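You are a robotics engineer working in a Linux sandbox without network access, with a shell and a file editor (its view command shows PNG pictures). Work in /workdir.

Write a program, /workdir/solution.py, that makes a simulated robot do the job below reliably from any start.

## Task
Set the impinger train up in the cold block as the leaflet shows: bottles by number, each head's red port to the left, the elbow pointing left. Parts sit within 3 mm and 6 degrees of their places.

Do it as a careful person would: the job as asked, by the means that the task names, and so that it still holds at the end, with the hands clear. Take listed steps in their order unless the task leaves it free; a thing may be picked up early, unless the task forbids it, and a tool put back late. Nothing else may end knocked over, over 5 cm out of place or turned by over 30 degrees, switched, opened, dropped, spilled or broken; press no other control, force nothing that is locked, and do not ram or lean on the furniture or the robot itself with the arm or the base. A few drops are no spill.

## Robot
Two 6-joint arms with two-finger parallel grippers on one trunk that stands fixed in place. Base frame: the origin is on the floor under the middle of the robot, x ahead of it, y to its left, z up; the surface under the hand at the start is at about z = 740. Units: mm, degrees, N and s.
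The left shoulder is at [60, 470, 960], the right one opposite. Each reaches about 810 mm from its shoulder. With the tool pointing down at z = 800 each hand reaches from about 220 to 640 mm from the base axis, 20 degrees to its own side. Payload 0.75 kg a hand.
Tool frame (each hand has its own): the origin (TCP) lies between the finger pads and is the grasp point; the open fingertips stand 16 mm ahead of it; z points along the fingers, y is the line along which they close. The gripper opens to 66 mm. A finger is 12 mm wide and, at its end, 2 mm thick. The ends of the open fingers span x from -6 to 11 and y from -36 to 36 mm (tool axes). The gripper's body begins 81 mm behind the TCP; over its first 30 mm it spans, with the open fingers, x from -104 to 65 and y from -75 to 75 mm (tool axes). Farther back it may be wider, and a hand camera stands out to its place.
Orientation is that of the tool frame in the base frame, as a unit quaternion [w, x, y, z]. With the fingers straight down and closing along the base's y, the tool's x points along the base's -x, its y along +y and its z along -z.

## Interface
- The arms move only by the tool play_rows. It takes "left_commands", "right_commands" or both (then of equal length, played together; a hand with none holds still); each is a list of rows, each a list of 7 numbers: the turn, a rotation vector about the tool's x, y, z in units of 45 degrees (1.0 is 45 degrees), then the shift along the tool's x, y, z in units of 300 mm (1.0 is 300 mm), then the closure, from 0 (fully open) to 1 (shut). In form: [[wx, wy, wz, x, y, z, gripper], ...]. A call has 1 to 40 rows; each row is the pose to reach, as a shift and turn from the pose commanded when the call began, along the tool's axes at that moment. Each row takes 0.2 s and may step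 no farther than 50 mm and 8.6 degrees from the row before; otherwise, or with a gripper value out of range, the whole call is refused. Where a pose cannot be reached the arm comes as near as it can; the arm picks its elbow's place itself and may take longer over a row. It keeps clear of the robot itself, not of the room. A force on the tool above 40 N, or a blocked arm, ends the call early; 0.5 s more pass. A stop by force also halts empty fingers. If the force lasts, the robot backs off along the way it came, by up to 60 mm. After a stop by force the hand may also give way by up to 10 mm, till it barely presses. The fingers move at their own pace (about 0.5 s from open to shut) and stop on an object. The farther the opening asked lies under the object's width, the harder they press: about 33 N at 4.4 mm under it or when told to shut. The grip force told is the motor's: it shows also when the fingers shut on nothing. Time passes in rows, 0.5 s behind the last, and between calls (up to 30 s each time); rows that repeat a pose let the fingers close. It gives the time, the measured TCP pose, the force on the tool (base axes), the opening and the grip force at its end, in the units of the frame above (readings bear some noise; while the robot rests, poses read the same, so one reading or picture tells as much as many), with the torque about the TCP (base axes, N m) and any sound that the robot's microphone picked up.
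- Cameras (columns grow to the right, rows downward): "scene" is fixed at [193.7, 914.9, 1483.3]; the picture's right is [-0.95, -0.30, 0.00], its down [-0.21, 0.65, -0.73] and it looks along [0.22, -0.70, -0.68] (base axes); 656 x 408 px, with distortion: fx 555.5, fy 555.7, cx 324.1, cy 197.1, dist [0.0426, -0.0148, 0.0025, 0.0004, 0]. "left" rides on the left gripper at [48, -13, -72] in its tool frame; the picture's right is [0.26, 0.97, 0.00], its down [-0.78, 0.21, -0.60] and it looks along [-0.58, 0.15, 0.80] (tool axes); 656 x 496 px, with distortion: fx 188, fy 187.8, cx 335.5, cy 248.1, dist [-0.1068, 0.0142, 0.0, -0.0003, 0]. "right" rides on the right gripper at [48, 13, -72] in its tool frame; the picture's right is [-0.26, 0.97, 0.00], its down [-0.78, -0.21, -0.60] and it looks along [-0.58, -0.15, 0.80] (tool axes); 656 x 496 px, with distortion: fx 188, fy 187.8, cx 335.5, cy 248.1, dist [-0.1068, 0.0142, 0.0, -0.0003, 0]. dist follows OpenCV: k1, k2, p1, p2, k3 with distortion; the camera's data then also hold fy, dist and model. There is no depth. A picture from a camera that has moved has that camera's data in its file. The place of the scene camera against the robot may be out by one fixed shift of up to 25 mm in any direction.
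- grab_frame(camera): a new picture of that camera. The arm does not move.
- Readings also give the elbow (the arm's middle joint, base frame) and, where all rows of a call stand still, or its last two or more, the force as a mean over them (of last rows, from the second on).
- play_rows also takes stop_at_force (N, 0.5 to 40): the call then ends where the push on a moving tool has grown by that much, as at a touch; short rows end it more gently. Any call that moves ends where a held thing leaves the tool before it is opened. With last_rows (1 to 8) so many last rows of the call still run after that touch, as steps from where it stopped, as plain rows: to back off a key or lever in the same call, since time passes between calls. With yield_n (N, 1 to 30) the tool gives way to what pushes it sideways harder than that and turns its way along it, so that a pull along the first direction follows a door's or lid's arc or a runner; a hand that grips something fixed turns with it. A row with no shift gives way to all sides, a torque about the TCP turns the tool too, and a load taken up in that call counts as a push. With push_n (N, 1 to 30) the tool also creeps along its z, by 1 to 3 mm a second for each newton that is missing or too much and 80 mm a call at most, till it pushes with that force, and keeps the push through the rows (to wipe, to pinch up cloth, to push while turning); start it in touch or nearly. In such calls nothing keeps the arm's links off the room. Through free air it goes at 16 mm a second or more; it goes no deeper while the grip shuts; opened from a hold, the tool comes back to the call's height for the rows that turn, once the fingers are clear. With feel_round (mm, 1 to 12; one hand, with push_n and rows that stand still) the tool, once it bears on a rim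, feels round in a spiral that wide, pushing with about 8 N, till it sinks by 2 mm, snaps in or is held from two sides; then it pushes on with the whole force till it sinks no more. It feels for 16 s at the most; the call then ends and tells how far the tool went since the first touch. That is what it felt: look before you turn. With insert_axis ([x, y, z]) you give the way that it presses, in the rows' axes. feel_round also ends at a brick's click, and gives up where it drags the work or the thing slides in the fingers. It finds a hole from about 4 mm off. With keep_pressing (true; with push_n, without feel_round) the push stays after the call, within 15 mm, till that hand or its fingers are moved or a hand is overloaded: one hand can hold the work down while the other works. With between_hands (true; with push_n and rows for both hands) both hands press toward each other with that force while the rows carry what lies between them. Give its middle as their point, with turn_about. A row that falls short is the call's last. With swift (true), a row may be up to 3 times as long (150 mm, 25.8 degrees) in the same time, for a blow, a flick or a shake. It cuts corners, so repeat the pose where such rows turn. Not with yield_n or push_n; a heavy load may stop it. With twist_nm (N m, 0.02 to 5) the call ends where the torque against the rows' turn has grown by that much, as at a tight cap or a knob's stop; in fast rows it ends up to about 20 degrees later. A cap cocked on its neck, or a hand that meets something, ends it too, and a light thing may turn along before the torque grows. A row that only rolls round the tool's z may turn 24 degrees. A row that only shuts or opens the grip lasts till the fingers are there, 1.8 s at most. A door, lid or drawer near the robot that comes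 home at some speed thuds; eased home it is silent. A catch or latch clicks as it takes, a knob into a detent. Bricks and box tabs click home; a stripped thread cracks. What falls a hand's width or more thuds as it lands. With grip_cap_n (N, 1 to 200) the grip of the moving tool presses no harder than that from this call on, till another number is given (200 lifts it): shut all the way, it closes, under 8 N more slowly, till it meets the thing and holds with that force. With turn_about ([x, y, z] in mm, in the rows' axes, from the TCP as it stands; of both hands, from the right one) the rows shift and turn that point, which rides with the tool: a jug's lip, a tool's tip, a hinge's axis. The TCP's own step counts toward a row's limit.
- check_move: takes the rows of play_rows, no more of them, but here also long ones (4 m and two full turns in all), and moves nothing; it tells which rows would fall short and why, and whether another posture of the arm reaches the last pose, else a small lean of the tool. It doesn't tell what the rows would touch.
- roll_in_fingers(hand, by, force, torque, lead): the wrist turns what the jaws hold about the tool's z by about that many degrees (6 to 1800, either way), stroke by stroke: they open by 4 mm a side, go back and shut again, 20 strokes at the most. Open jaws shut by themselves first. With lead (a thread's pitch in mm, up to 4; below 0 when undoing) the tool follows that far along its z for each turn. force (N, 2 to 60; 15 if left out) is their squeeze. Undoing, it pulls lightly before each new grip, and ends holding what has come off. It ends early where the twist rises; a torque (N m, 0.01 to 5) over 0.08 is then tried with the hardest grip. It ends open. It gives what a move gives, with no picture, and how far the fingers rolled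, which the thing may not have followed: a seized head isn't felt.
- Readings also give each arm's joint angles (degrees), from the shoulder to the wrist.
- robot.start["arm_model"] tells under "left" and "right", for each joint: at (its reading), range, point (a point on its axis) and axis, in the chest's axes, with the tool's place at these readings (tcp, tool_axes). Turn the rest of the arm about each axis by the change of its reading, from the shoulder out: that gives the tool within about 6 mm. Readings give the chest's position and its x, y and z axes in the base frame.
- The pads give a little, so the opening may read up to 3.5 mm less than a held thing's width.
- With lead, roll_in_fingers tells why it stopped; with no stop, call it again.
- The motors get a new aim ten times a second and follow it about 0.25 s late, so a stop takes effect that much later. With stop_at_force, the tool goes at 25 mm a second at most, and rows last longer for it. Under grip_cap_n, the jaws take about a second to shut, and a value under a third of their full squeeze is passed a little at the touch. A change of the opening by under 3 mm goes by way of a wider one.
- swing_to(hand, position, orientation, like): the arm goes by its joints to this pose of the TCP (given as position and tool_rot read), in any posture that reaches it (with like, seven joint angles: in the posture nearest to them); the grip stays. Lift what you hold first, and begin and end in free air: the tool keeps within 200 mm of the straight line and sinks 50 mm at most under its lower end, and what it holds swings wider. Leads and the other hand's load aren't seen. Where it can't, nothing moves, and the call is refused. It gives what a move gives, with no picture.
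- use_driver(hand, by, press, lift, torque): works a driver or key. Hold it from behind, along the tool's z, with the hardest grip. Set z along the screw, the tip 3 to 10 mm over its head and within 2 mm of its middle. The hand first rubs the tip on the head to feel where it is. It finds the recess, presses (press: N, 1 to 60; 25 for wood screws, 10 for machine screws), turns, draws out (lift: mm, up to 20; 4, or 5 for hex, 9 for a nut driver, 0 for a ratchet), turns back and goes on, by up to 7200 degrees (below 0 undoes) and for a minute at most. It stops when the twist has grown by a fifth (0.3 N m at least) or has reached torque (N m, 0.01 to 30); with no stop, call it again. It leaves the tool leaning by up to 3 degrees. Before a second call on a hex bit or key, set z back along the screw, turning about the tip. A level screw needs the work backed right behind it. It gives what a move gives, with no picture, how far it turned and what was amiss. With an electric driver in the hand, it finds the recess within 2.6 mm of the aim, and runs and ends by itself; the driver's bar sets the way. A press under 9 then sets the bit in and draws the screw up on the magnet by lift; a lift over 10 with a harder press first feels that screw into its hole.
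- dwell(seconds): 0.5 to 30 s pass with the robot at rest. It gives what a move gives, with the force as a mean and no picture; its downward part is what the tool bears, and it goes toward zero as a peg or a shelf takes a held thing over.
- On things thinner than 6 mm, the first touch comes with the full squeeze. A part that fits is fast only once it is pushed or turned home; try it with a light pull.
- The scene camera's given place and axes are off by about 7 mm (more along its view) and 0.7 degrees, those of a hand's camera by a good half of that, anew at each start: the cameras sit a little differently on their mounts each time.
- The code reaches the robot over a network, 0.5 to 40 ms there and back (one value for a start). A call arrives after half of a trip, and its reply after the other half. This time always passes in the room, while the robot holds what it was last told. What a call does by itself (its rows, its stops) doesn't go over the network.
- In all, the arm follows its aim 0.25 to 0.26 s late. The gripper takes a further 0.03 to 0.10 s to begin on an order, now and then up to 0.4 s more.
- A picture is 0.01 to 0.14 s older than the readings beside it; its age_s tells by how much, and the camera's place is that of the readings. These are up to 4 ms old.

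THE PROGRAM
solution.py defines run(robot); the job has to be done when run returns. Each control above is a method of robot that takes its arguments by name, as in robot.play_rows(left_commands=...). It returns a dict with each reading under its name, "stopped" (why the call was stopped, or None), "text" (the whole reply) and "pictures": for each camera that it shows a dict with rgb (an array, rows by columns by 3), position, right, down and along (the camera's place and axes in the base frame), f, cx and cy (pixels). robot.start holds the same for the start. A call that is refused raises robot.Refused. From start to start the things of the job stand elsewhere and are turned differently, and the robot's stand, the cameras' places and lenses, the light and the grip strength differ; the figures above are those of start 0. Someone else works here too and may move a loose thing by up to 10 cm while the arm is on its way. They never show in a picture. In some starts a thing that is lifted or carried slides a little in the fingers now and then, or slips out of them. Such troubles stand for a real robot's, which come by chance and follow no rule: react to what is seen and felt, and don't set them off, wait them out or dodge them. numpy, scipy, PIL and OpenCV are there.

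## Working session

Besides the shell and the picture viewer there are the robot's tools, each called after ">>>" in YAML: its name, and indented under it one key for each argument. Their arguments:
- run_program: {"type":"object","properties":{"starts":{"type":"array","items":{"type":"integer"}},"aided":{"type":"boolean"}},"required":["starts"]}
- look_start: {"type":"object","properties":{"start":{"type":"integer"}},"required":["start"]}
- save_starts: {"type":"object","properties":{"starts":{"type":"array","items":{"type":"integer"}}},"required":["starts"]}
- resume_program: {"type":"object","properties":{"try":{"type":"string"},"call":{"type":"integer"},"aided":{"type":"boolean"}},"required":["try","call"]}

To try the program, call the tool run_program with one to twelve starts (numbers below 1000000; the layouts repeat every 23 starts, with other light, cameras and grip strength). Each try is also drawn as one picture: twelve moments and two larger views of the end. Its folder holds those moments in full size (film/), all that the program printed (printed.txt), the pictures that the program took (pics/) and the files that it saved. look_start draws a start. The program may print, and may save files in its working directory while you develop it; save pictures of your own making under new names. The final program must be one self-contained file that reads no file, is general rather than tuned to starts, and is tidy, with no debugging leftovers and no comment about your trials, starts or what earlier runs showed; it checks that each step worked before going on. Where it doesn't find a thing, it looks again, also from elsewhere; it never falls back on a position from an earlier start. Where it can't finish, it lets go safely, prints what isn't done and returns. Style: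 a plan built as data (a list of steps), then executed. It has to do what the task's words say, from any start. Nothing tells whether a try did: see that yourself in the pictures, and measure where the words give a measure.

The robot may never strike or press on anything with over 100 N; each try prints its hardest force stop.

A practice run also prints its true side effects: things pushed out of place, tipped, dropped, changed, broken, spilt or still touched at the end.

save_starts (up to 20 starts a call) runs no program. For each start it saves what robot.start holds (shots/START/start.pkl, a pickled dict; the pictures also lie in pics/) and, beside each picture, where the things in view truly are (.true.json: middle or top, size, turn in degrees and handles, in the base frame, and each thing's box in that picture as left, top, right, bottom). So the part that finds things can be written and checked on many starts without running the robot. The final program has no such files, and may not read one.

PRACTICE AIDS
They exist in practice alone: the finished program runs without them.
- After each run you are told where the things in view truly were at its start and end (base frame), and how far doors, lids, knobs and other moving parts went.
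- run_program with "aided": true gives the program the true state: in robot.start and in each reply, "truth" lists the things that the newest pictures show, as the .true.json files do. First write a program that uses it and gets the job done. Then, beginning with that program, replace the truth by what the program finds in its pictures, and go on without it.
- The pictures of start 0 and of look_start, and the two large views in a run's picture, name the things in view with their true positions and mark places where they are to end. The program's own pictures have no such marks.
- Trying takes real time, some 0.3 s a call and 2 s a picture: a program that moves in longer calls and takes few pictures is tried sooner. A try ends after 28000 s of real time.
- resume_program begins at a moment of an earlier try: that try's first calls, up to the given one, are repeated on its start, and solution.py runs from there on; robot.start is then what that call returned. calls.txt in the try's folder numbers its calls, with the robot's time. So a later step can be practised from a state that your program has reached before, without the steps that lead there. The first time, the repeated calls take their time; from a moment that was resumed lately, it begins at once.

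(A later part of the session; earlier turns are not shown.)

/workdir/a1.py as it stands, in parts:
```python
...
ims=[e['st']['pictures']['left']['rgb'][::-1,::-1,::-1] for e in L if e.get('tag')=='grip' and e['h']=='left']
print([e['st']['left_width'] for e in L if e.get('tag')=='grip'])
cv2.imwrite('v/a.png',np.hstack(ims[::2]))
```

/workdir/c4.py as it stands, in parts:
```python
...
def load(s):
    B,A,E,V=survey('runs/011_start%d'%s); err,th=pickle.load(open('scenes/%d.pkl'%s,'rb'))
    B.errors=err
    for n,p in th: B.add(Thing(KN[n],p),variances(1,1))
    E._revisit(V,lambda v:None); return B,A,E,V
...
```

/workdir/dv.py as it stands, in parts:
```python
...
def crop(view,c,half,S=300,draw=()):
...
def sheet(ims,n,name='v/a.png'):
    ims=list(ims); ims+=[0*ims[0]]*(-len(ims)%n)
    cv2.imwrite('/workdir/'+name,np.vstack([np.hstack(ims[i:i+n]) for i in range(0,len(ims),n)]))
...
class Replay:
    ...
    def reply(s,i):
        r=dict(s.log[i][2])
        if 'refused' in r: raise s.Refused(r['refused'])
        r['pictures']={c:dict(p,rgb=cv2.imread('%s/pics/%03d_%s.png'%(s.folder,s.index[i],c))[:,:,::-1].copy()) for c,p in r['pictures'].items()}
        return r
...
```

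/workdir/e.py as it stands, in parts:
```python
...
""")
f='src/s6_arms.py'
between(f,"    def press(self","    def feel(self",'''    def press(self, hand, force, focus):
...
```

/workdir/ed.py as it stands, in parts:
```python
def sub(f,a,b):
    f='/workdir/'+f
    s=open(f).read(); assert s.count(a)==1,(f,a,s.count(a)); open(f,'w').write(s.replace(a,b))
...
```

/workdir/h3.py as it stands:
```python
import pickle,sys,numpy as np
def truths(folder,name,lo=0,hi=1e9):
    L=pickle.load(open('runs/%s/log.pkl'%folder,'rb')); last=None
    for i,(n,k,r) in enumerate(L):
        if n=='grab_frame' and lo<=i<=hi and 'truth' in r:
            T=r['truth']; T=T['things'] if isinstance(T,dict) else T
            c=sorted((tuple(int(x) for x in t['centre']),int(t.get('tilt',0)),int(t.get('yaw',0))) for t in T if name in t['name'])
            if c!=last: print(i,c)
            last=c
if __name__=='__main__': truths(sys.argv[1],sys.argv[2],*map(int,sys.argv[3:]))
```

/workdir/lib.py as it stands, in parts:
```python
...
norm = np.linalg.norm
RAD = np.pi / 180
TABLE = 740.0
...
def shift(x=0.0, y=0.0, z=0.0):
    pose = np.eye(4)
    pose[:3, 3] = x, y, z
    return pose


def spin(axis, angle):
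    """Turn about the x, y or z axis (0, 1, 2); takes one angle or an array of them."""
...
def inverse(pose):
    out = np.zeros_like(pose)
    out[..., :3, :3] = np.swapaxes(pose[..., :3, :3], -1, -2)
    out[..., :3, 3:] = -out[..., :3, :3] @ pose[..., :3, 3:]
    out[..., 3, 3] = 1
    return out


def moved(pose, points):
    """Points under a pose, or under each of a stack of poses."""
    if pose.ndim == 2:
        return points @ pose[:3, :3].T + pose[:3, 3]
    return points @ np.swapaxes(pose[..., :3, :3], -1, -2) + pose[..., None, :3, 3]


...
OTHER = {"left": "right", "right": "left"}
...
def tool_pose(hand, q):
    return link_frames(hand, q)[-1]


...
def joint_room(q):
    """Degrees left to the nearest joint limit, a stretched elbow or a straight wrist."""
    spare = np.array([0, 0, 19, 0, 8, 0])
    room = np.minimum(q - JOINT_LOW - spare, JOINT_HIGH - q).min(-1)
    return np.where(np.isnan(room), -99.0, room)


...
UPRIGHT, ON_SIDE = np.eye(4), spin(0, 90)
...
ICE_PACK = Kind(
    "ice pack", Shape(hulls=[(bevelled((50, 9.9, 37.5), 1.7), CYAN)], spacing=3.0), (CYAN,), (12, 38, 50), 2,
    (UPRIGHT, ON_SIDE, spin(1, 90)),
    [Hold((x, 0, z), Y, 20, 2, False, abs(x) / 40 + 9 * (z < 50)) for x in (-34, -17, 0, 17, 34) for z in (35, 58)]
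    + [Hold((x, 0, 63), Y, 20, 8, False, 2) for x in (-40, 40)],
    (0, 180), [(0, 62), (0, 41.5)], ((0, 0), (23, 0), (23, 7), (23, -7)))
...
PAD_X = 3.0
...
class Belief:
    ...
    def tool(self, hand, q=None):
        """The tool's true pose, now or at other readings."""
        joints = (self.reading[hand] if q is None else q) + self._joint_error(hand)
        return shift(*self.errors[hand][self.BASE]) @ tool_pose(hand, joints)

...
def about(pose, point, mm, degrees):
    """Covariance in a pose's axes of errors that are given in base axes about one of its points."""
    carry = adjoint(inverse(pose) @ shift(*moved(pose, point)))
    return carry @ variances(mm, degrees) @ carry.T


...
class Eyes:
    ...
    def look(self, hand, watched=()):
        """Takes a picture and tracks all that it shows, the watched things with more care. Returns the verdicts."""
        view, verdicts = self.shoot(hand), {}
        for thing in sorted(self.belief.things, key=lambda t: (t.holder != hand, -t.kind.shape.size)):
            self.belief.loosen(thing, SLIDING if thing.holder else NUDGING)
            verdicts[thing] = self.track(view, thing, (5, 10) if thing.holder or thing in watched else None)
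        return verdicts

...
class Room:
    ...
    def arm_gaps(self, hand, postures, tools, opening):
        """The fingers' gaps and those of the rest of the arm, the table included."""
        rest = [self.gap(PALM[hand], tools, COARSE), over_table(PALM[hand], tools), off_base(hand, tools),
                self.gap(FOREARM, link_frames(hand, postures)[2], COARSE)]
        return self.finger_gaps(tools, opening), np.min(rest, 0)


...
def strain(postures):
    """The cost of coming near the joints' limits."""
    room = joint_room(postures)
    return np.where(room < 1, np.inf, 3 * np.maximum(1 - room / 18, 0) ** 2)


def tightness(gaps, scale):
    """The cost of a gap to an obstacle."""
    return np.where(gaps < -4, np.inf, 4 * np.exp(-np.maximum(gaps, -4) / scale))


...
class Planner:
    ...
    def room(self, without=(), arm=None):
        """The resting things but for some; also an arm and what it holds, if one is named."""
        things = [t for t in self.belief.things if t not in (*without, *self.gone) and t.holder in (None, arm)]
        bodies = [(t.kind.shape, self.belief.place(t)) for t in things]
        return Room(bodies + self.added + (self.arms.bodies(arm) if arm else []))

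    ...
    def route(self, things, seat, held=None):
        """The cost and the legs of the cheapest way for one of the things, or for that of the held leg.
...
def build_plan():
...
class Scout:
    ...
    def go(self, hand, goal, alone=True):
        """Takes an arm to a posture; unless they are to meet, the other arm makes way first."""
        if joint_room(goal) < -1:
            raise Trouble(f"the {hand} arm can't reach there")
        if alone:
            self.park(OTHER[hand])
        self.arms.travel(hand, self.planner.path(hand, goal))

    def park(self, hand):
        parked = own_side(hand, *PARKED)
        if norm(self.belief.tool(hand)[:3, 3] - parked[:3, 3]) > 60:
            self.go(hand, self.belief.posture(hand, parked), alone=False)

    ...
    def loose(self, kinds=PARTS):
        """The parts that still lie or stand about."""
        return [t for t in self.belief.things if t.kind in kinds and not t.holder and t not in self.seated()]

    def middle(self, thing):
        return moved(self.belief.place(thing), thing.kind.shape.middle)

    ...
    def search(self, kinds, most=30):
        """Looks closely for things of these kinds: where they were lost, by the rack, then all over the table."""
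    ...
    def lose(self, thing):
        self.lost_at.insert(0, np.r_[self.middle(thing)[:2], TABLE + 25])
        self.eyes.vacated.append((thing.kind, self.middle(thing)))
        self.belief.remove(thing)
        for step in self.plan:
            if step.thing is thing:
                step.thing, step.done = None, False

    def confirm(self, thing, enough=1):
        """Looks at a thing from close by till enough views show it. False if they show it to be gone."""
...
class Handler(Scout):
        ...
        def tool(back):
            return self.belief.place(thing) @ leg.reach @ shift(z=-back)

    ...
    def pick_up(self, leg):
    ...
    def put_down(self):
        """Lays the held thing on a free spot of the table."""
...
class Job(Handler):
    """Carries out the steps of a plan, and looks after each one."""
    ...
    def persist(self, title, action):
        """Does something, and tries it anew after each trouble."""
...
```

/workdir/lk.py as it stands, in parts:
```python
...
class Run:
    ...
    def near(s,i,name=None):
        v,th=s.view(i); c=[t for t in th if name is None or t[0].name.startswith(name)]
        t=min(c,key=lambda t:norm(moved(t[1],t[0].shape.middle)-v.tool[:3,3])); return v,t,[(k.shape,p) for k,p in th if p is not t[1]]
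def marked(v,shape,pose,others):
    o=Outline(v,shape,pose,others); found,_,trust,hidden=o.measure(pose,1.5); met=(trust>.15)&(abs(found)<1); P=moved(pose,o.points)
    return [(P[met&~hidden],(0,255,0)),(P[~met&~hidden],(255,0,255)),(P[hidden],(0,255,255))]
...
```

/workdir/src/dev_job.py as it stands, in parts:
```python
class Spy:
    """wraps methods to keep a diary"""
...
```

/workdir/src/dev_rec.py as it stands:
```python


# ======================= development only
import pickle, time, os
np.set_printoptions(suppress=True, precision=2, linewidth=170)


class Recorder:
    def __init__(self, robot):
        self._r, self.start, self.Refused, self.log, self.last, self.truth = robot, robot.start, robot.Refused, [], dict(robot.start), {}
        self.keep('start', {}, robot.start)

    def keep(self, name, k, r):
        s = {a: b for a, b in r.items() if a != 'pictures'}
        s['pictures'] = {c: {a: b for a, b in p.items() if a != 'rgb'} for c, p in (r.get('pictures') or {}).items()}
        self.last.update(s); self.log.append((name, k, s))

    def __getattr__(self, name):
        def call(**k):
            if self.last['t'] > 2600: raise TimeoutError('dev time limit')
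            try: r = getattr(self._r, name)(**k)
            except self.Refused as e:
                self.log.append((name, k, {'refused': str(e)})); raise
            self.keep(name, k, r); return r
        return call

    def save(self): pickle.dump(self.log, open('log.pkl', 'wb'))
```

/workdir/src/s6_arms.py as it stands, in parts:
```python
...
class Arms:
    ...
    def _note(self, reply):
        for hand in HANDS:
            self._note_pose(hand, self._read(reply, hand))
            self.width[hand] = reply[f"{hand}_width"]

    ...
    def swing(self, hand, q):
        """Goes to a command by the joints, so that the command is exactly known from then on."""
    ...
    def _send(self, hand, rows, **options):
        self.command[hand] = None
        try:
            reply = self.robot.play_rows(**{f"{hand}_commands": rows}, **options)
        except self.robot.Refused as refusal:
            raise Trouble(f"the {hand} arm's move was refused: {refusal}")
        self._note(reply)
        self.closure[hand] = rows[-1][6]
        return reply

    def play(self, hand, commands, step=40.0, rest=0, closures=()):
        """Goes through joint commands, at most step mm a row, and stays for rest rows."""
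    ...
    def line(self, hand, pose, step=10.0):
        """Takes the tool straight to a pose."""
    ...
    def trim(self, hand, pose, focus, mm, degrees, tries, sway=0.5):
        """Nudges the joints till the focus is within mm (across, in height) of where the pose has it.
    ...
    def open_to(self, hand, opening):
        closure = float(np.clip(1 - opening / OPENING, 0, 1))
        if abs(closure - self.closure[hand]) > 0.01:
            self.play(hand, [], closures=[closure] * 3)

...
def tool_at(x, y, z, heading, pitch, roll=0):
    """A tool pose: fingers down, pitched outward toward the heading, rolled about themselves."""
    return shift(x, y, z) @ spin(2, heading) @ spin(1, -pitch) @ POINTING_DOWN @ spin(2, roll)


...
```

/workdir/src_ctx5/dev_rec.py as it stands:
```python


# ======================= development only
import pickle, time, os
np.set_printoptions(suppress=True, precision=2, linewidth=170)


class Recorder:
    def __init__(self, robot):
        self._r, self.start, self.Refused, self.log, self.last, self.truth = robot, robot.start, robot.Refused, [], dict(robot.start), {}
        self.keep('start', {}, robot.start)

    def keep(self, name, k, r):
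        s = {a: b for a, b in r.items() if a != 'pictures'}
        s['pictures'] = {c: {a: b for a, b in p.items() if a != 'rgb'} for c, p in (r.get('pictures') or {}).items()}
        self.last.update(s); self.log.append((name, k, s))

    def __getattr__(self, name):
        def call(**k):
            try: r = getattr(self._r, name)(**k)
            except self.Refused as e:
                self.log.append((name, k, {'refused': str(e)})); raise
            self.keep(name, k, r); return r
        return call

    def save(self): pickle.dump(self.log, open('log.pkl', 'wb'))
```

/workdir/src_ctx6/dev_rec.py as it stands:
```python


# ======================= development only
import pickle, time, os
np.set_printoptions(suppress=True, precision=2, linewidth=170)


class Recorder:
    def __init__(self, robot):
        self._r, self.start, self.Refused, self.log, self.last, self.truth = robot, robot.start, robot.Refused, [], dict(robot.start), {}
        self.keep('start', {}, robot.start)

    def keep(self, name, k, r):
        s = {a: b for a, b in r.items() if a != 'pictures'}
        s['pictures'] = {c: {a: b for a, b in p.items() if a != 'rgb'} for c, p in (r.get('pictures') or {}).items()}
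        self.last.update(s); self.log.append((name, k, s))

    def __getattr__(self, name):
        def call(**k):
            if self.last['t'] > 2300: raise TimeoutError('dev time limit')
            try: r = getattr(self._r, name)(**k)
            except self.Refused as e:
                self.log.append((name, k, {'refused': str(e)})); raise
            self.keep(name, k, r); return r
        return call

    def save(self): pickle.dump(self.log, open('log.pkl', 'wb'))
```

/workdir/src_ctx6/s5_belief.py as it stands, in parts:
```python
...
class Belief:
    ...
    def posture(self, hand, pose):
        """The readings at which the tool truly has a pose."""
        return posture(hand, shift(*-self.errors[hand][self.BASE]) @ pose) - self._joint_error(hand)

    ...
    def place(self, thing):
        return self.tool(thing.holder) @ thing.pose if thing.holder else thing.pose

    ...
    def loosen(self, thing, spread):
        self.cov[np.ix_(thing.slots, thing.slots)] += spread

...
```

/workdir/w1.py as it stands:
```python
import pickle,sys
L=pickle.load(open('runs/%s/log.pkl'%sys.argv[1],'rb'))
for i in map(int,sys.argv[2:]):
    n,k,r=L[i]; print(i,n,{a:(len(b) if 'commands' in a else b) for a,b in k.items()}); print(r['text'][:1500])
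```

```bash
cd /workdir && awk '/===== drying/{c++} c>=1 && c<=2' runs/020_start9/diary.txt | cut -c1-170 | head -30; python h3.py 020_start9 drying | tail -8; awk '/===== get/{c++} 1' runs/020_start5/diary.txt | grep -v "  look\|  trim" | cut -c1-170 | head -60
```

```text
 873.0 #509 ===== drying tube onto head 4 cpu 84
 873.0 #509 route 8.0 right h3 o21 [ 695. -208.  740.] tilt 0 pitch 30 skew 0 [ 0.  0. 55.]
 885.7 #513   look colk:1.00/33(0.4,0.0) drye:0.95/167(0.5,0.0)
 889.2 #515   trim 1 [ 1.1 -0.7  2.2] -> [0.8 0.3 0.9] 0.3 deg across 0.7
 889.2 #516   look colk:1.00/28(0.1,0.0) drye:0.95/169(0.2,0.0)
 892.5 #518   trim 1 [-0.2 -1.4  0.4] -> [ 0.2 -0.6  1.4] 0.4 deg across 0.7
 895.0 #519   shut 6.9 0.0
 896.3 #520 TROUBLE in do the drying tube has escaped the fingers
 898.2 #521 ===== drying tube onto head 4 cpu 85
 898.2 #521 confirm drying tube
 900.2 #523   look colk:?0.95/19(0.0,0.0) drye:?0.43/56(0.0,0.0)
 905.0 #525   look colk:0.99/73(0.3,0.0) drye:NO0.22/54(0.0,0.0)
 910.7 #527   look colk:0.76/93(1.5,0.2) head:NO0.39/86(0.0,0.0) drye:NO0.39/193(0.0,0.0)
 910.7 #527 LOSE drying tube
 910.7 #527 search ['drying tube']
 924.6 #533 lacking []
 924.6 #533 route NONE
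 924.6 #533 confirm drying tube
 929.4 #535   look colk:?1.00/15(0.0,0.0) drye:0.81/189(0.4,0.1)
 931.6 #537   look drye:0.82/200(0.1,0.1)
 931.6 #537 TROUBLE in do found no way to bring the drying tube to its place
4 [((693, -204, 780), 0, -171)]
523 [((738, -195, 751), 89, -67)]
   0.0 #0 swing left
   2.1 #1 swing right
  44.9 #28 lacking ['head']
  44.9 #28 search ['head']
  89.1 #34 lacking ['head']
 119.0 #42 lacking ['head']
 154.9 #50 lacking []
 154.9 #50 hemmed in head [587. -63. 768.]
 154.9 #50 route 12.8 left h5 o20 [587. -63. 768.] tilt 88 pitch 49 skew 0 [-69.  40.  55.]
 183.4 #55 confirm head
 185.8 #57 hemmed in head [586. -64. 767.]
 185.8 #57 route 14.0 left h4 o20 [586. -64. 767.] tilt 89 pitch 50 skew 1 [-39.  22.  83.]
 204.3 #65   shut 6 0.0
 207.5 #67 confirm head
 210.1 #69 hemmed in head [586. -63. 768.]
 210.1 #69 route 15.1 left h5 o20 [586. -63. 768.] tilt 84 pitch 56 skew 2 [-69.  40.  55.]
 228.2 #76   shut 6 0.0
 231.4 #78 confirm head
 234.4 #80 hemmed in head [587. -64. 765.]
 234.4 #80 route 17.6 left h6 o44 [587. -64. 765.] tilt 82 pitch 60 skew 5 [-69.  40.  83.]
 253.8 #89   shut 24 25.5
 261.2 #94   shut 0 25.1
 264.8 #95 confirm head
 276.0 #99 put_down
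 300.4 #108 confirm head
 304.4 #110 ===== ice pack into slot 1 cpu 79
 304.4 #110 route 0.9 left h5 o34 [609. 483. 742.] tilt 0 pitch 0 skew 0 [ 0.  0. 55.]
 318.3 #119   shut 20 19.4
 320.1 #121 route 0.3 left h5 o34
 322.3 #122 TROUBLE in do the left arm stopped: stopped in row 7 (left hand): the held thing left the tool; the commanded pose is now the measured one
 322.3 #122 swing left
 324.9 #124   shut 0 0.0
 324.9 #124 LOSE ice pack
 324.9 #124 ===== ice pack into slot 1 cpu 80
 324.9 #124 search ['ice pack']
 333.7 #130 lacking []
 333.7 #130 route 4.2 left h9 o34 [653. 339. 741.] tilt 0 pitch 15 skew 0 [ 0.  0. 55.]
 350.9 #139   shut 20 19.2
 352.6 #141 route 1.2 left h9 o34
 360.4 #146   push_home pitch 14 q [ 35.  22. 103.   0.  44.   6.]
 364.1 #148     sink [  0.3  -0.4 -32.1  -0.7  -0.2  -0.2] F [-0.3, -0.1, 2.1] 
 366.2 #149     line [-1.9  1.1 -0.4  0.   0.3  0. ] F [-0.9, 1.5, 4.1] 
 368.2 #151     press 4 [-1.5  0.7  1.   0.   0.2  0. ] F [-2.2, -0.2, -0.2] 
 371.7 #154     line [  9.2  -7.2 -66.6   0.4   0.8  -0.1] F [2.0, -1.4, -1.1] 
 371.7 #155   SEAT [ 2.9  1.3 -0.8] 2.7 deg
 371.7 #155 confirm ice pack
 382.5 #161 ===== ice pack into slot 2 cpu 83
 382.5 #161 confirm head
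 388.2 #163 route NONE
 388.2 #163 confirm ice pack
 393.3 #167 TROUBLE in do found no way to bring the ice pack to its place
 393.3 #167 ===== ice pack into slot 2 cpu 84
 393.3 #167 route NONE
 393.3 #167 confirm ice pack
 398.6 #171 TROUBLE in do found no way to bring the ice pack to its place
 398.6 #171 ===== ice pack into slot 2 cpu 85
 398.6 #171 route NONE
 398.6 #171 confirm ice pack
 403.9 #175 TROUBLE in do found no way to bring the ice pack to its place
 403.9 #175 ===== ice pack into slot 2 cpu 86
```

```bash
cd /workdir && cat lk.py | head -60; cat dv.py | head -30; ls runs/020_start9/ runs/020_start9/pics | head -20
```

```text
from dv import *
KINDS={k.name:k for k in PARTS+[BLOCK,RACK,BOARD]}
class Run:
    def __init__(s,folder):
        s.R=Replay('runs/'+folder); s.looks={l[0]:l for l in pickle.load(open('runs/'+folder+'/looks.pkl','rb'))}
    def view(s,i):
        _,hand,pose,grey,things,tool=s.looks[i]; v=View(s.R.reply(i)['pictures'][hand],pose); v.grey=grey; v.hand=hand
        j=max(k for k in range(i+1) if hand+'_width' in s.R.log[k][2]); v.opening=s.R.log[j][2][hand+'_width']
        v.robot_parts=[(finger_looks(v.opening),tool)]; v.tool=tool
        return v,[(KINDS[n],p) for n,p in things]
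    def near(s,i,name=None):
        v,th=s.view(i); c=[t for t in th if name is None or t[0].name.startswith(name)]
        t=min(c,key=lambda t:norm(moved(t[1],t[0].shape.middle)-v.tool[:3,3])); return v,t,[(k.shape,p) for k,p in th if p is not t[1]]
def marked(v,shape,pose,others):
    o=Outline(v,shape,pose,others); found,_,trust,hidden=o.measure(pose,1.5); met=(trust>.15)&(abs(found)<1); P=moved(pose,o.points)
    return [(P[met&~hidden],(0,255,0)),(P[~met&~hidden],(255,0,255)),(P[hidden],(0,255,255))]
def show(items,half=45,S=330,n=4,plain=True):
    ims=[]
    for folder,i,name,c in items:
        v,(k,p),others=Run(folder).near(i,name); c=moved(p,np.array(c if c is not None else k.shape.middle,float))
        if plain: ims.append(crop(v,c,half,S))
        ims.append(crop(v,c,half,S,marked(v,k.shape,p,others)))
    sheet(ims,n)
class NoRobot:
    Refused=Exception
    def __init__(s): s.start=pickle.load(open('/workdir/shots/0/start.pkl','rb'))
def job_of(things,st=None):
    J=Job(NoRobot(),build_plan()); B=J.belief
    for n,p,*h in things:
        t=Thing(KINDS[n],p); t.holder=h[0] if h else None; B.add(t,variances(1,1))
    J.block=J.eyes.of_kind(BLOCK)[0]
    for h in HANDS: B.reading[h]=posture(h,own_side(h,*PARKED))
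    if st:
        B.errors,B.reading,J.arms.width=st['errors'],st['reading'],st['width']
        for s,i in zip(J.plan,st['steps']): s.thing=None if i is None else B.things[i]
        if st['held']:
            h,p,pt=st['held']; t=[t for t in B.things if t.holder==h][0]; J.held=Leg(t,h,Grasp(p,[o for o in t.kind.holds if o.point==pt][0]))
    return J
def state(folder,i=-1):
    S=pickle.load(open('runs/%s/states.pkl'%folder,'rb')); st=S[-1] if i<0 else [s for s in S if s['i']==i][0]
    J=job_of(st['things'],st); return J,([J.belief.things[k] for k in st['args'][0]],st['args'][1],J.held)
COL={GREY:(150,150,150),BLACK:(0,0,0),WHITE:(255,255,255),PALE:(200,200,200),PLAIN:(120,120,120),RED:(0,0,255),ORANGE:(0,140,255),YELLOW:(0,220,255),GREEN:(0,200,0),CYAN:(255,220,80),BLUE:(255,60,0),PURPLE:(200,0,160)}
def top(bodies,c,half,S=400,side=False):
    im=np.full((S,S,3),60,np.uint8); P=np.vstack([moved(p,s.skin(3.0)[0]) for s,p in bodies]); C=np.concatenate([s.skin(3.0)[2] for s,p in bodies])
    for i in np.argsort(P[:,2]):
        u,v=S/2-(P[i,1]-c[1])*S/2/half,S/2-(P[i,0]-c[0])*S/2/half
        if 0<=u<S and 0<=v<S: cv2.circle(im,(int(u),int(v)),1,COL.get(C[i],(230,200,200)),-1)
    return im
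def scene(s):
    import c4
    B,A,E,V=c4.load(s); return job_of([(t.kind.name,t.pose) for t in B.things])
import pickle,time,sys
from lib import *
np.set_printoptions(suppress=True,precision=2,linewidth=170)
def read_pose(st,h):
    q=st[h+'_tool_rot']; T=shift(*st[h+'_position']); T[:3,:3]=Rotation.from_quat([q[1],q[2],q[3],q[0]]).as_matrix(); return T
def crop(view,c,half,S=300,draw=()):
    n=unit(np.array(c)-view.eye); r=unit(np.cross(n,[0,0,1.])); dn=np.cross(n,r)
    u,v=np.meshgrid(*[np.linspace(-half,half,S)]*2); X=np.array(c)+u[...,None]*r+v[...,None]*dn
    uv=view.project(X)[0].astype(np.float32); im=cv2.remap(np.ascontiguousarray(view.rgb[:,:,::-1]),uv[...,0],uv[...,1],cv2.INTER_CUBIC)
    for P,col in draw:
        d=P-view.eye; X=view.eye+d*(norm(np.array(c)-view.eye)/(d@n))[:,None]-c
        for a,b in (np.c_[X@r,X@dn]/half+1)*(S-1)/2:
            if 0<=a<S-2 and 0<=b<S-1: im[int(round(b)),int(round(a))]=col; im[int(round(b)),int(round(a))+1]=col
    return im
def sheet(ims,n,name='v/a.png'):
    ims=list(ims); ims+=[0*ims[0]]*(-len(ims)%n)
    cv2.imwrite('/workdir/'+name,np.vstack([np.hstack(ims[i:i+n]) for i in range(0,len(ims),n)]))
import glob,os
class Replay:
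    """plays a recorded run back, whatever the arguments"""
    class Refused(Exception): pass
    def __init__(s,folder):
        s.log=pickle.load(open(folder+'/log.pkl','rb')); s.folder=folder; s.i=0
        s.files=sorted(glob.glob(folder+'/pics/*.png'),key=lambda f:int(os.path.basename(f).split('_')[0])); s.index={}
        n=0; nums=sorted({int(os.path.basename(f).split('_')[0]) for f in s.files})
        for i,(name,k,r) in enumerate(s.log):
            if r.get('pictures'): s.index[i]=nums[n] if n<len(nums) else None; n+=1
        s.start=s.reply(0)
    def reply(s,i):
        r=dict(s.log[i][2])
runs/020_start9/:
calls.txt
diary.txt
film
film.png
log.pkl
looks.pkl
pics
printed.txt
solution.py
states.pkl

runs/020_start9/pics:
000_left.json
000_left.png
000_right.json
000_right.png
000_scene.json
000_scene.png
005_left.json
```

```bash
cd /workdir && cat > w4.py <<'E'
from lk import *
ims=[]
for f,i,name,half in (('020_start9',513,'dry',70),('020_start9',516,'dry',60),('020_start5',52,'head',110),('020_start5',61,'head',70)):
    R=Run(f); i=min(R.looks,key=lambda k:abs(k-i)); v,(k,p),others=R.near(i,name); c=moved(p,k.shape.middle)
    ims+=[crop(v,c,half,330),crop(v,c,half,330,marked(v,k.shape,p,others))]; print(f,i,p[:3,3],v.tool[:3,3])
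sheet(ims,4)
E
export OMP_NUM_THREADS=1; python w4.py; python w1.py 020_start9 518 519 | grep "right_\|^5"
```

```text
020_start9 513 [ 694.95 -207.99  740.1 ] [ 660.76 -212.03  874.91]
020_start9 516 [ 694.89 -207.9   740.12] [ 680.61 -210.85  841.38]
020_start5 54 [586.4  -63.05 767.7 ] [511.38 -35.83 815.31]
020_start5 62 [585.4  -64.15 766.71] [541.74 -49.07 789.31]
518 play_rows {'right_commands': 7}
right_position: [692.6, -202.6, 820.0]
right_tool_rot: [0.259, -0.096, 0.961, 0.02]
right_contact_force: [3.7, 2.6, -0.9]
right_wrist_torque: [-0.02, 0.05, -0.06]
right_width: 20.9
right_finger_force: 0.1
right_joint angles: [25.1, 62.8, 0.0, 37.0, -9.5, 51.3, 17.6]
right_elbow: [327.0, -344.7, 1045.3]
519 play_rows {'right_commands': 7}
right_position: [692.9, -203.1, 820.0]
right_tool_rot: [0.259, -0.097, 0.961, 0.018]
right_contact_force: [-0.6, 1.1, 0.2]
right_mean force: [-0.13, -0.14, 0.14]
right_wrist_torque: [0.01, -0.01, 0.04]
right_width: 0.0
right_finger_force: 17.9
right_joint angles: [25.1, 62.8, 0.0, 37.0, -9.7, 51.3, 17.6]
right_elbow: [327.0, -344.7, 1045.3]
```

View /workdir/v/a.png

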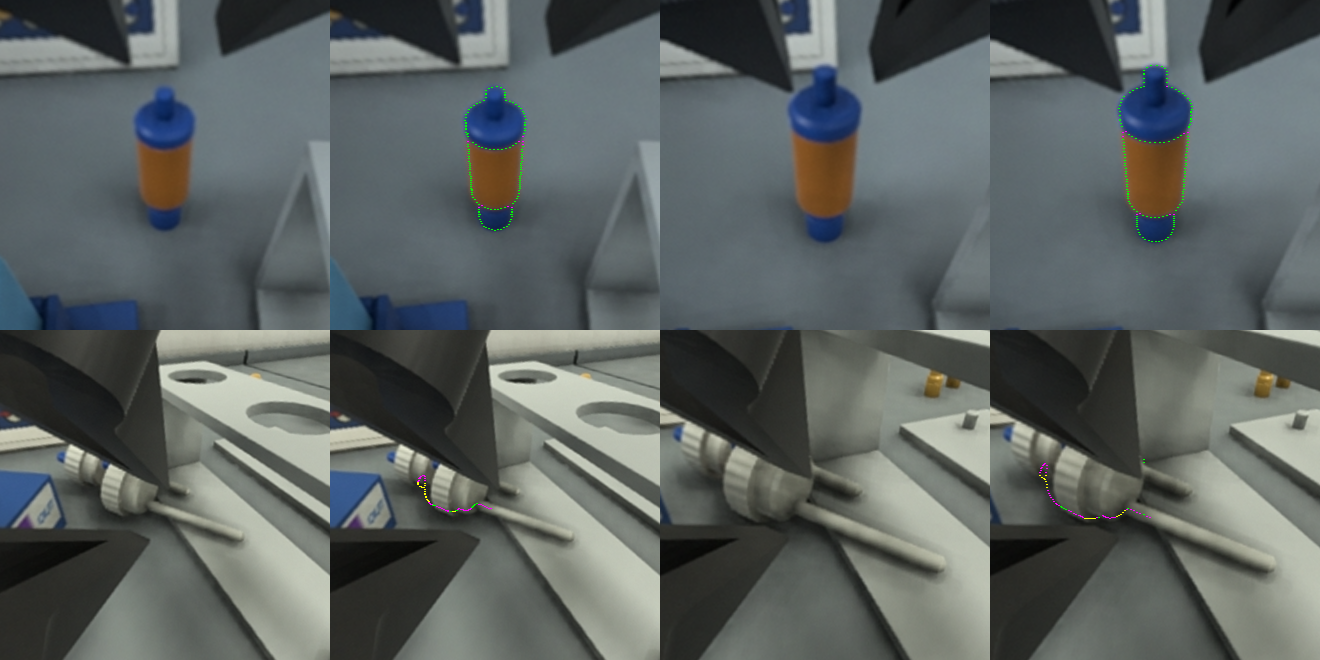

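View /workdir/runs/020_start11/pics/000_scene.png

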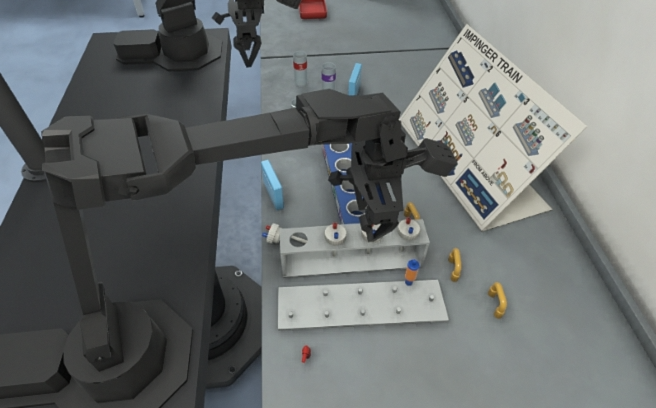

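```bash
cd /workdir && cat src/s8_eyes.py
```

```text
# ---------------------------------------------------------------- looking

SLIDING, NUDGING = variances(0.25, 0.5), variances(0.04, 0.02)     # how far things may go between two looks
DOUBTS = 2                     # after so many pictures that fail to show a thing it is checked


class Eyes:
    """Takes pictures with the hand cameras and keeps the belief in line with them."""

    def __init__(self, arms, belief):
        self.arms, self.belief = arms, belief
        self.suspects = []         # (merit, kind, place) of what might be there but wasn't made out
        self.vacated = []          # (kind, place) of things that turned out not to be there
        self.grey = dict.fromkeys(HANDS, np.full(3, 120.0, np.float32))

    def bodies(self, without=None):
        return [(t.kind.shape, self.belief.place(t)) for t in self.belief.things if t is not without]

    def of_kind(self, kind):
        return [thing for thing in self.belief.things if thing.kind is kind]

    def shoot(self, hand):
        view = View(self.arms.picture(hand), self.belief.camera(hand))
        view.hand, view.opening, view.grey = hand, self.arms.width[hand], self.grey[hand]
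        view.readings = dict(self.belief.reading)
        view.balance()
        self.grey[hand] = view.grey
        self._aim(view)
        return view

    def _aim(self, view):
        """Gives a view the camera's and the hands' places as now believed."""
        other = OTHER[view.hand]
        view.pose = self.belief.camera(view.hand)
        view.robot_parts = [(finger_looks(view.opening), self.belief.tool(view.hand))] + self.arms.bodies(other)

    def _revisit(self, views, visit):
        """Goes through earlier views as if the arms stood where they were taken."""
        now = dict(self.belief.reading)
        for view in views:
            for hand in HANDS:
                self.belief.arm_moved(hand, view.readings[hand])
            self._aim(view)
            visit(view)
        for hand in HANDS:
            self.belief.arm_moved(hand, now[hand])

    def see_fingers(self, view):
        """Finds how the camera sits on its hand from where it sees the fingertips."""
        fingers = Thing(Kind("fingers", finger_looks(view.opening), (), ()), np.eye(4))
        fingers.holder, view.robot_parts = view.hand, []
        spread = self.belief.spread(fingers, view.hand)
        fit = fit_shape([view], fingers.kind.shape, self.belief.place(fingers), spread + variances(0.3, 0.1), [])
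        if fit and fit.support > 0.8:
            self.belief.see(fingers, view.hand, fit, variances(0.8, 1.0))
        self._aim(view)

    def fit(self, view, thing, spread):
        """The thing's outline fitted near where it is believed to be, or None if it is out of sight."""
        shape, pose = thing.kind.shape, self.belief.place(thing)
        reach = norm(moved(pose, shape.middle) - view.eye)
        if reach > 260 + 2 * shape.size or not view.project(moved(pose, marks(shape)[0]))[1].any():
            return None
        others = self.bodies(thing)
        if np.trace(spread[:3, :3]) ** 0.5 + np.trace(spread[3:, 3:]) ** 0.5 * RAD * shape.size < reach / 25:
            return fit_shape([view], shape, pose, spread, others)
        best = None
        for seed, scale in enumerate((1, 2, 4)):
            start = climb([view], shape, pose, scale * spread, 5 + seed, 120, seed)[1]
            fit = fit_shape([view], shape, start, spread / 4, others)
            best = fit if best is None or (fit and fit.support > best.support) else best
            if best is None or best.support > 0.8:
                break
        return best

    def track(self, view, thing, astray=None):
        """Fits a thing where it is believed to be or, failing that, up to astray (mm, degrees) from there.

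        True if it is there, False if not, None if the view doesn't tell.
        """
        middle = thing.kind.shape.middle
        spread = 1.5 * self.belief.spread(thing, view.hand) + about(thing.pose, middle, 0.3, 0.2)
        fit = self.fit(view, thing, spread)
        if astray and fit and fit.support < 0.88:
            wide = about(thing.pose, middle, *astray)
            other = self.fit(view, thing, spread + wide)
            if other and other.support > max(0.7, fit.support + 0.1) and other.count > fit.count:
                self.belief.loosen(thing, wide)
                fit = other
        self.last_fit = fit
        if fit is None or fit.expected < 25 or abs(fit.support - 0.53) < 0.12:
            return None
        if fit.support > 0.53:
            self._take_in(view, thing, fit)
        thing.doubts = 0 if fit.support > 0.53 else thing.doubts + 1
        return thing.doubts == 0

    def look(self, hand, watched=()):
        """Takes a picture and tracks all that it shows, the watched things with more care. Returns the verdicts."""
        view, verdicts = self.shoot(hand), {}
        for thing in sorted(self.belief.things, key=lambda t: (t.holder != hand, -t.kind.shape.size)):
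            self.belief.loosen(thing, SLIDING if thing.holder else NUDGING)
            verdicts[thing] = self.track(view, thing, (5, 10) if thing.holder or thing in watched else None)
        return verdicts

    def review(self, views, things):
        """Tracks things through earlier views, and forgets those that the views show to be gone."""
        verdicts = {thing: [] for thing in things}
        self._revisit(views, lambda view: [verdicts[thing].append(self.track(view, thing)) for thing in things])
        for thing, found in verdicts.items():
            if True in found:
                thing.doubts = 0
            elif found.count(False) >= DOUBTS:
                self.belief.remove(thing)

    def _take_in(self, view, thing, fit):
        shape = thing.kind.shape
        sight = np.r_[shape.middle - moved(inverse(fit.pose), view.eye), 0, 0, 0]
        floor = about(fit.pose, shape.middle, 0.1 + norm(sight) / 1200, (6 + norm(sight) / 20) / shape.size)
        self.belief.see(thing, view.hand, fit, floor + np.outer(sight, sight) * 0.006 ** 2)
        self._aim(view)

    def find(self, views, kind):
        """Adds the things of a kind that the belief lacks and that the views show beyond the known ones."""
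        known, found, things = self.bodies(), [], []
        for colour in kind.keys:
            for seed in seeds(views, kind, colour):
                clear = clearest(views, seed, 4, colour)
                taken = any(kind.shape.distance(moved(inverse(f.pose), seed[None])) < 8 for _, f in found if f.support > 0.7)
                result = identify(clear, kind, colour, seed, known) if clear and not taken else None
                vacated = any(other is kind and norm(place - seed) < 45 for other, place in self.vacated)
                if result and result[1].support > (0.66 if vacated else 0.55) and result[1].expected > 40:
                    found.append(result)
                elif result:
                    self.suspects.append((result[0], kind, seed))
            if sum(fit.support > 0.7 for _, fit in found) >= self.lacking(kind):
                break
        for _, fit in sorted(found, key=lambda f: -f[0]):
            points = moved(fit.pose, marks(kind.shape)[0])
            inside = [(shape.distance(moved(inverse(pose), points)) < (1 if shape is kind.shape else -2)).mean()
                      for shape, pose in self.bodies()]
            if self.lacking(kind) and max(inside, default=0) < 0.15:
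                things.append(Thing(kind, fit.pose))
                self.belief.add(things[-1], about(fit.pose, kind.shape.middle, 3, min(6, 200 / kind.shape.size)))
        return things

    def lacking(self, kind):
        return kind.count - len(self.of_kind(kind))

    def find_block(self, views):
        """Finds the block roughly in all views, then calibrates the arms on it view by view."""
        belief = self.belief
        self._revisit([v for hand in HANDS for v in [v for v in views if v.hand == hand][:3]], self.see_fingers)
        self._revisit(views, lambda view: None)
        rough = [found for seed in seeds(views, BLOCK, BLUE)
                 for found in rough_poses(clearest(views, seed, 8) or views, BLOCK, BLUE, seed, 1, (0.1, 0.1, 10))]
        loose, fits = variances((25, 25, 0.2), (0.03, 0.03, 6)), []
        for _, pose, _ in sorted(rough, key=lambda c: -c[0])[:4]:
            block = Thing(BLOCK, self._flat(pose))
            for view in clearest(views, pose[:3, 3], 3):
                self._revisit([view], lambda v: fits.append((self.fit(v, block, loose + belief.spread(block, v.hand)), v)))
        fits = [(fit, view) for fit, view in fits if fit and fit.support > 0.85 and fit.count > 100]
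        if not fits:
            return None
        fit, first = max(fits, key=lambda f: f[0].count * f[0].support ** 4)
        block = Thing(BLOCK, self._flat(fit.pose))
        belief.add(block, loose)
        self._revisit([first], lambda view: self._take_in(view, block, fit))
        ranked = sorted((view for view in views if view is not first), key=lambda view: -shown(view, BLOCK.shape, block.pose))
        self._revisit(ranked, lambda view: self.track(view, block))
        block.doubts = 0
        return block

    @staticmethod
    def _flat(pose):
        return shift(*pose[:2, 3], TABLE) @ spin(2, np.degrees(np.arctan2(pose[1, 0], pose[0, 0])))

    def find_all(self, views, wanted=(RACK, BOARD, *PARTS)):
        """Looks for all that the belief lacks; the larger things calibrate the arms for the smaller."""
        self.suspects = []
        for group in ([RACK, BOARD, ICE_PACK] + BOTTLES, [DRYER, ELBOW, BRIDGE], [HEAD]):
            kinds, things, rest = [kind for kind in group if kind in wanted and self.lacking(kind)], [], []
            if kinds:
                self._revisit(views, lambda view: rest.append(view.without(self.bodies())))
            for kind in kinds:
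                things += self.find(rest, kind) if kind.holds else self.find_plate(views, kind)
            if things:
                self._revisit(views, lambda view: [self.track(view, thing) for thing in things])

    def find_plate(self, views, kind):
        pose = plate_pose(views, kind)
        if pose is None:
            return []
        thing = Thing(kind, pose)
        self.belief.add(thing, variances((4, 4, 0.6), (0.1, 0.1, 1.5)))
        return [thing]
```

```bash
cd /workdir && cat > src/dev_x1.py <<'E'


def probe(robot, job):
    hand = 'right'; q0 = posture(hand, tool_at(330, -200, 1080, 0, 10)); job.arms.swing(hand, q0)
    rng, out, P0 = np.random.default_rng(1), [], tool_pose(hand, q0)
    while len(out) < 260:
        P = tool_at(rng.uniform(130, 320), rng.uniform(-700, 100), rng.uniform(745, 900), rng.uniform(-100, 100), rng.uniform(0, 85), rng.uniform(0, 360))
        q = posture(hand, P)
        if not joint_room(q) > 2: continue
        up = q + (0, -25, 0, 0, 0, 0)
        qs = np.vstack([np.linspace(q0, up, 9)[1:], np.linspace(up, q, 33)[1:]])
        rows = [[*(t[3:] / 45).tolist(), *(t[:3] / 300).tolist(), 0.3] for t in map(twist_of, inverse(P0) @ tool_pose(hand, qs))]
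        try: out.append((qs, robot._r.check_move(right_commands=rows)['text']))
        except robot.Refused as e: out.append((qs, 'REFUSED %s' % e))
    pickle.dump(out, open('probe.pkl', 'wb')); job.park(hand)


def truth_of(robot, name, near):
    T = robot.grab_frame(camera='left')['truth']
    c = [t for t in T if t['name'] == name]
    t = min(c, key=lambda t: norm(np.array(t['centre']) - near)) if c else {}
    return t.get('centre'), t.get('tilt'), t.get('yaw')


def run(robot):
    robot = Recorder(robot)
    job = Job(robot, build_plan()); spy = Spy(robot, job)
    try:
        job.persist('ready', job.prepare)
        probe(robot, job)
        A, B, hand = job.arms, job.belief, 'left'
        legs = job.planner.route(job.loose([ICE_PACK]), None)[1]; pack = legs[0].thing
        job.pick_up(legs[0]); ICE_PACK.rests = (ON_SIDE, spin(0, -90)); job.put_down(); job.park(hand)
        B.loosen(pack, about(pack.pose, pack.kind.shape.middle, 15, 20))
        if not job.confirm(pack, 2): job.lose(pack); job.search([ICE_PACK])
        pack = min(job.loose([ICE_PACK]), key=lambda t: job.middle(t)[2])
        print('flat at', job.middle(pack), truth_of(robot, 'ice pack', job.middle(pack)))
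        for inset, slant, lift_z, cap in ((20, 45, 2, 200), (28, 45, 2, 200), (12, 45, 2, 200), (20, 45, 2, 10), (20, 38, 2, 200), (20, 52, 2, 200)):
            job.confirm(pack, 1)
            P = B.place(pack); best = None
            for sx, sz, turn in itertools.product((-1, 1), (-1, 1), (0, 180)):
                corner = moved(P, np.array([50 * sx, 0, 37.5 + 37.5 * sz])); inward = -P[:3, :3] @ np.array([sx * np.cos(slant * RAD), 0, sz * np.sin(slant * RAD)])
                c = corner + inset * inward
                T = tool_at(c[0], c[1], TABLE + 15.5 + lift_z, np.degrees(np.arctan2(inward[1], inward[0])) + turn, 0) @ shift(-PAD_X)
                q = B.posture(hand, T); cost = float(strain(q))
                if np.isfinite(cost):
                    cost += float(tightness(np.minimum(*job.planner.room([pack]).arm_gaps(hand, q[None], T[None], 66)), 5)[0])
                    if best is None or cost < best[0]: best = cost, T
            T = inverse(P) @ best[1]
            job.go(hand, B.posture(hand, B.place(pack) @ T @ shift(z=-65))); A.open_to(hand, 66)
            for back in (25, 0):
                job.eyes.look(hand, [pack]); t = B.place(pack) @ T @ shift(z=-back); A.line(hand, t); A.trim(hand, t, np.zeros(3), (1.3, 1.5), 2.0, 4)
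            before = truth_of(robot, 'ice pack', job.middle(pack))
            robot.play_rows(left_commands=[[0] * 6 + [0.0]], grip_cap_n=cap)
            A.shut(hand, 2 * inset + 8); w1 = A.width[hand]; f = robot.last['left_finger_force']
            shut = truth_of(robot, 'ice pack', job.middle(pack)); lifted = None
            if w1 > 5:
                try:
                    A.line(hand, shift(z=40) @ B.tool(hand)); robot.dwell(seconds=4); lifted = truth_of(robot, 'ice pack', job.middle(pack)), robot.last['left_width']
                    A.line(hand, t)
                except Trouble as e: lifted = str(e)
            print(inset, slant, cap, 'before', before, 'width', w1, f, shut, 'lifted', lifted)
            A.open_to(hand, 66); A.line(hand, t @ shift(z=-65)); B.loosen(pack, about(pack.pose, pack.kind.shape.middle, 15, 15))
            if not job.confirm(pack, 2):
                job.lose(pack); job.search([ICE_PACK]); pack = min(job.loose([ICE_PACK]), key=lambda t: job.middle(t)[2])
    except (Trouble, TimeoutError) as e: print('END', e)
    finally: robot.save(); spy.save()
E
python - <<'E'
from ed import *
f='src/s6_arms.py'
sub(f,"""        self._note(reply)
        self.closure[hand] = rows[-1][6]
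        return reply""","""        self._note(reply)
        self.closure[hand] = rows[-1][6]
        if reply["stopped"]:
            self.command[OTHER[hand]] = None
        return reply""")
E
python build.py src/dev_rec.py src/dev_job.py src/dev_x1.py; cat src/s5_belief.py | sed -n 1,60p
```

```text
# ---------------------------------------------------------------- what is known, and how well

CAMERA_MOUNT = {"left": pose_of([48.33, -12.79, -72.33, -31.2, -23.98, 72.39]),
                "right": pose_of([48.33, 12.79, -72.33, -25.72, -33.39, 100.82])}
JOINT_PLAY = np.array([0.06, 0.12, 0.12, 0.2, 0.2, 0.2])


def variances(mm, degrees):
    """Covariance of a twist from its standard deviations, each one number or three."""
    return np.diag(np.r_[np.broadcast_to(mm, 3), np.broadcast_to(degrees, 3)] ** 2.0)


class Thing:
    """A rigid thing; its pose is in the base frame or, while a hand holds it, in that tool's."""

    def __init__(self, kind, pose):
        self.kind, self.pose, self.holder, self.slots = kind, pose, None, None
        self.doubts = 0            # pictures in a row that failed to show it


class Belief:
    """A Kalman filter over both arms' joint errors, their cameras' mounts and all things' poses."""
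    OFFSET, PLAY, MOUNT, BASE, ARM_SIZE = np.arange(6), np.arange(6, 12), np.arange(12, 18), np.arange(18, 21), 21
    ARM_PRIOR = np.r_[np.full(6, 1.8), JOINT_PLAY, 3, 3, 5, np.full(3, 0.35), np.full(3, 1.2)] ** 2

    def __init__(self):
        self.errors = {hand: np.zeros(self.ARM_SIZE) for hand in HANDS}
        self.first = {hand: i * self.ARM_SIZE for i, hand in enumerate(HANDS)}
        self.reading = {hand: None for hand in HANDS}
        self.things = []
        self.cov = np.diag(np.tile(self.ARM_PRIOR, 2))

    # ---- arms

    def arm_moved(self, hand, reading):
        """Takes new joint readings; the joints' play is forgotten as they turn."""
        if self.reading[hand] is not None:
            keep = np.exp(-np.abs(reading - self.reading[hand]) / 30)
            slots = self.first[hand] + self.PLAY
            self.errors[hand][self.PLAY] *= keep
            self.cov[slots] *= keep[:, None]
            self.cov[:, slots] *= keep
            self.cov[slots, slots] += JOINT_PLAY ** 2 * (1 - keep ** 2)
        self.reading[hand] = reading

    def _joint_error(self, hand):
        return self.errors[hand][self.OFFSET] + self.errors[hand][self.PLAY]

    def tool(self, hand, q=None):
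        """The tool's true pose, now or at other readings."""
        joints = (self.reading[hand] if q is None else q) + self._joint_error(hand)
        return shift(*self.errors[hand][self.BASE]) @ tool_pose(hand, joints)

    def posture(self, hand, pose):
        """The readings at which the tool truly has a pose."""
        return posture(hand, shift(*-self.errors[hand][self.BASE]) @ pose) - self._joint_error(hand)

    def forearm(self, hand, q=None):
```

>>> run_program:
  starts: [9]
  aided: true

```text
start 9: the program crashed; ended at 123 s after 314 calls; force stops 0; side effects: none; picture: runs/021_start9/film.png
truly, at the start (base frame, mm): cold block middle [566.0, -54.0, 763.0], turned -82.0 degrees; red impinger bottle middle [420.0, 275.0, 790.0], turned -28.0 degrees; yellow impinger bottle middle [433.0, 100.0, 790.0], turned 22.0 degrees; green impinger bottle middle [395.0, 185.0, 790.0], turned -162.0 degrees; purple impinger bottle middle [561.0, 354.0, 790.0], turned 32.0 degrees; impinger head middle [383.0, -147.0, 756.0], turned -5.0 degrees; impinger head middle [473.0, -270.0, 804.0], turned -91.0 degrees; impinger head middle [547.0, -272.0, 804.0], turned -91.0 degrees; impinger head middle [621.0, -274.0, 804.0], turned -91.0 degrees; bridge tube middle [519.0, -469.0, 765.0], turned -97.0 degrees; bridge tube middle [567.0, -377.0, 773.0], turned -158.0 degrees; bridge tube middle [742.0, -460.0, 765.0], turned -29.0 degrees; inlet elbow middle [331.0, -335.0, 746.0], turned -23.0 degrees; drying tube middle [693.0, -204.0, 780.0], turned -171.0 degrees; ice pack middle [395.0, 9.0, 777.0], turned 54.0 degrees; ice pack middle [570.0, 230.0, 777.0], turned -60.0 degrees
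truly, at the end (base frame, mm): cold block middle [566.0, -54.0, 763.0], turned -82.0 degrees; red impinger bottle middle [420.0, 275.0, 790.0], turned -28.0 degrees; yellow impinger bottle middle [433.0, 100.0, 790.0], turned 22.0 degrees; green impinger bottle middle [395.0, 185.0, 790.0], turned -162.0 degrees; purple impinger bottle middle [561.0, 354.0, 790.0], turned 32.0 degrees; impinger head middle [383.0, -147.0, 756.0], turned -5.0 degrees; impinger head middle [473.0, -270.0, 804.0], turned -91.0 degrees; impinger head middle [547.0, -272.0, 804.0], turned -91.0 degrees; impinger head middle [621.0, -274.0, 804.0], turned -91.0 degrees; bridge tube middle [519.0, -469.0, 765.0], turned -97.0 degrees; bridge tube middle [567.0, -377.0, 773.0], turned -158.0 degrees; bridge tube middle [742.0, -460.0, 765.0], turned -29.0 degrees; inlet elbow middle [331.0, -335.0, 746.0], turned -23.0 degrees; drying tube middle [693.0, -204.0, 780.0], turned -171.0 degrees; ice pack middle [392.0, -536.0, 750.0], turned -12.0 degrees; ice pack middle [570.0, 230.0, 777.0], turned -60.0 degrees
flat at [ 390.83 -539.29  750.37] ([392.0, -536.0, 750.0], 90, -12.0)
Traceback (most recent call last):
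  File "solution.py", line 2847, in run
    T = inverse(P) @ best[1]
                     ~~~~^^^
TypeError: 'NoneType' object is not subscriptable
```

```bash
cd /workdir && python - <<'E'
from ed import *
f='src/dev_x1.py'
sub(f,"        probe(robot, job)\n","")
sub(f,"pack = legs[0].thing\n","pack = legs[0].thing; hand = legs[0].hand\n")
sub(f,"robot.play_rows(left_commands=[[0] * 6 + [0.0]], grip_cap_n=cap)","robot.play_rows(**{hand + '_commands': [[0] * 6 + [0.0]]}, grip_cap_n=cap)")
sub(f,"robot.last['left_finger_force']","robot.last[hand + '_finger_force']")
sub(f,"robot.last['left_width']","robot.last[hand + '_width']")
sub(f,"T = robot.grab_frame(camera='left')['truth']","T = robot.grab_frame(camera='right')['truth']")
E
python build.py src/dev_rec.py src/dev_job.py src/dev_x1.py
cat > w5.py <<'E'
from lib import *
import pickle,re,collections
np.set_printoptions(suppress=True,precision=1,linewidth=160)
O=pickle.load(open('runs/021_start9/probe.pkl','rb'))
print(collections.Counter(re.sub(r'[-\d.]+','N',t)[:130] for _,t in O).most_common(6))
print([t for _,t in O if 'body' in t][0][:900])
E
python w5.py
```

```text
[('every row is in reach', 103), ('right hand would fall short: row N, N, N, N, N, N, N, N, N, N, N, N, N, N, N, N, N, N, N, N, N, N, N, N, N, N, N, N, N, N, N, N, N', 67), ("right hand would fall short: row N, N, N, N, N, N, N, N, N, N, N, N, N, N, N, N (row N: the arm would meet the robot's body; short", 7), ("right hand would fall short: row N, N, N, N, N (row N: the arm would meet the robot's body; short by N mm and N degrees; no clear ", 7), ("right hand would fall short: row N, N, N, N (row N: the arm would meet the robot's body; short by N mm and N degrees; no clear pos", 6), ("right hand would fall short: row N, N, N, N, N, N, N, N, N, N, N,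 N, N, N, N (row N: the arm would meet the robot's body; short by", 5)]
right hand would fall short: row 34, 35, 36, 37, 38, 39, 40 (row 34: the arm would meet the robot's body; short by 7.0 mm and 1.0 degrees; no clear posture reaches the last pose from here; it does with the tool turned by [-14.0, 24.0, 12.0] degrees about the base axes)
```

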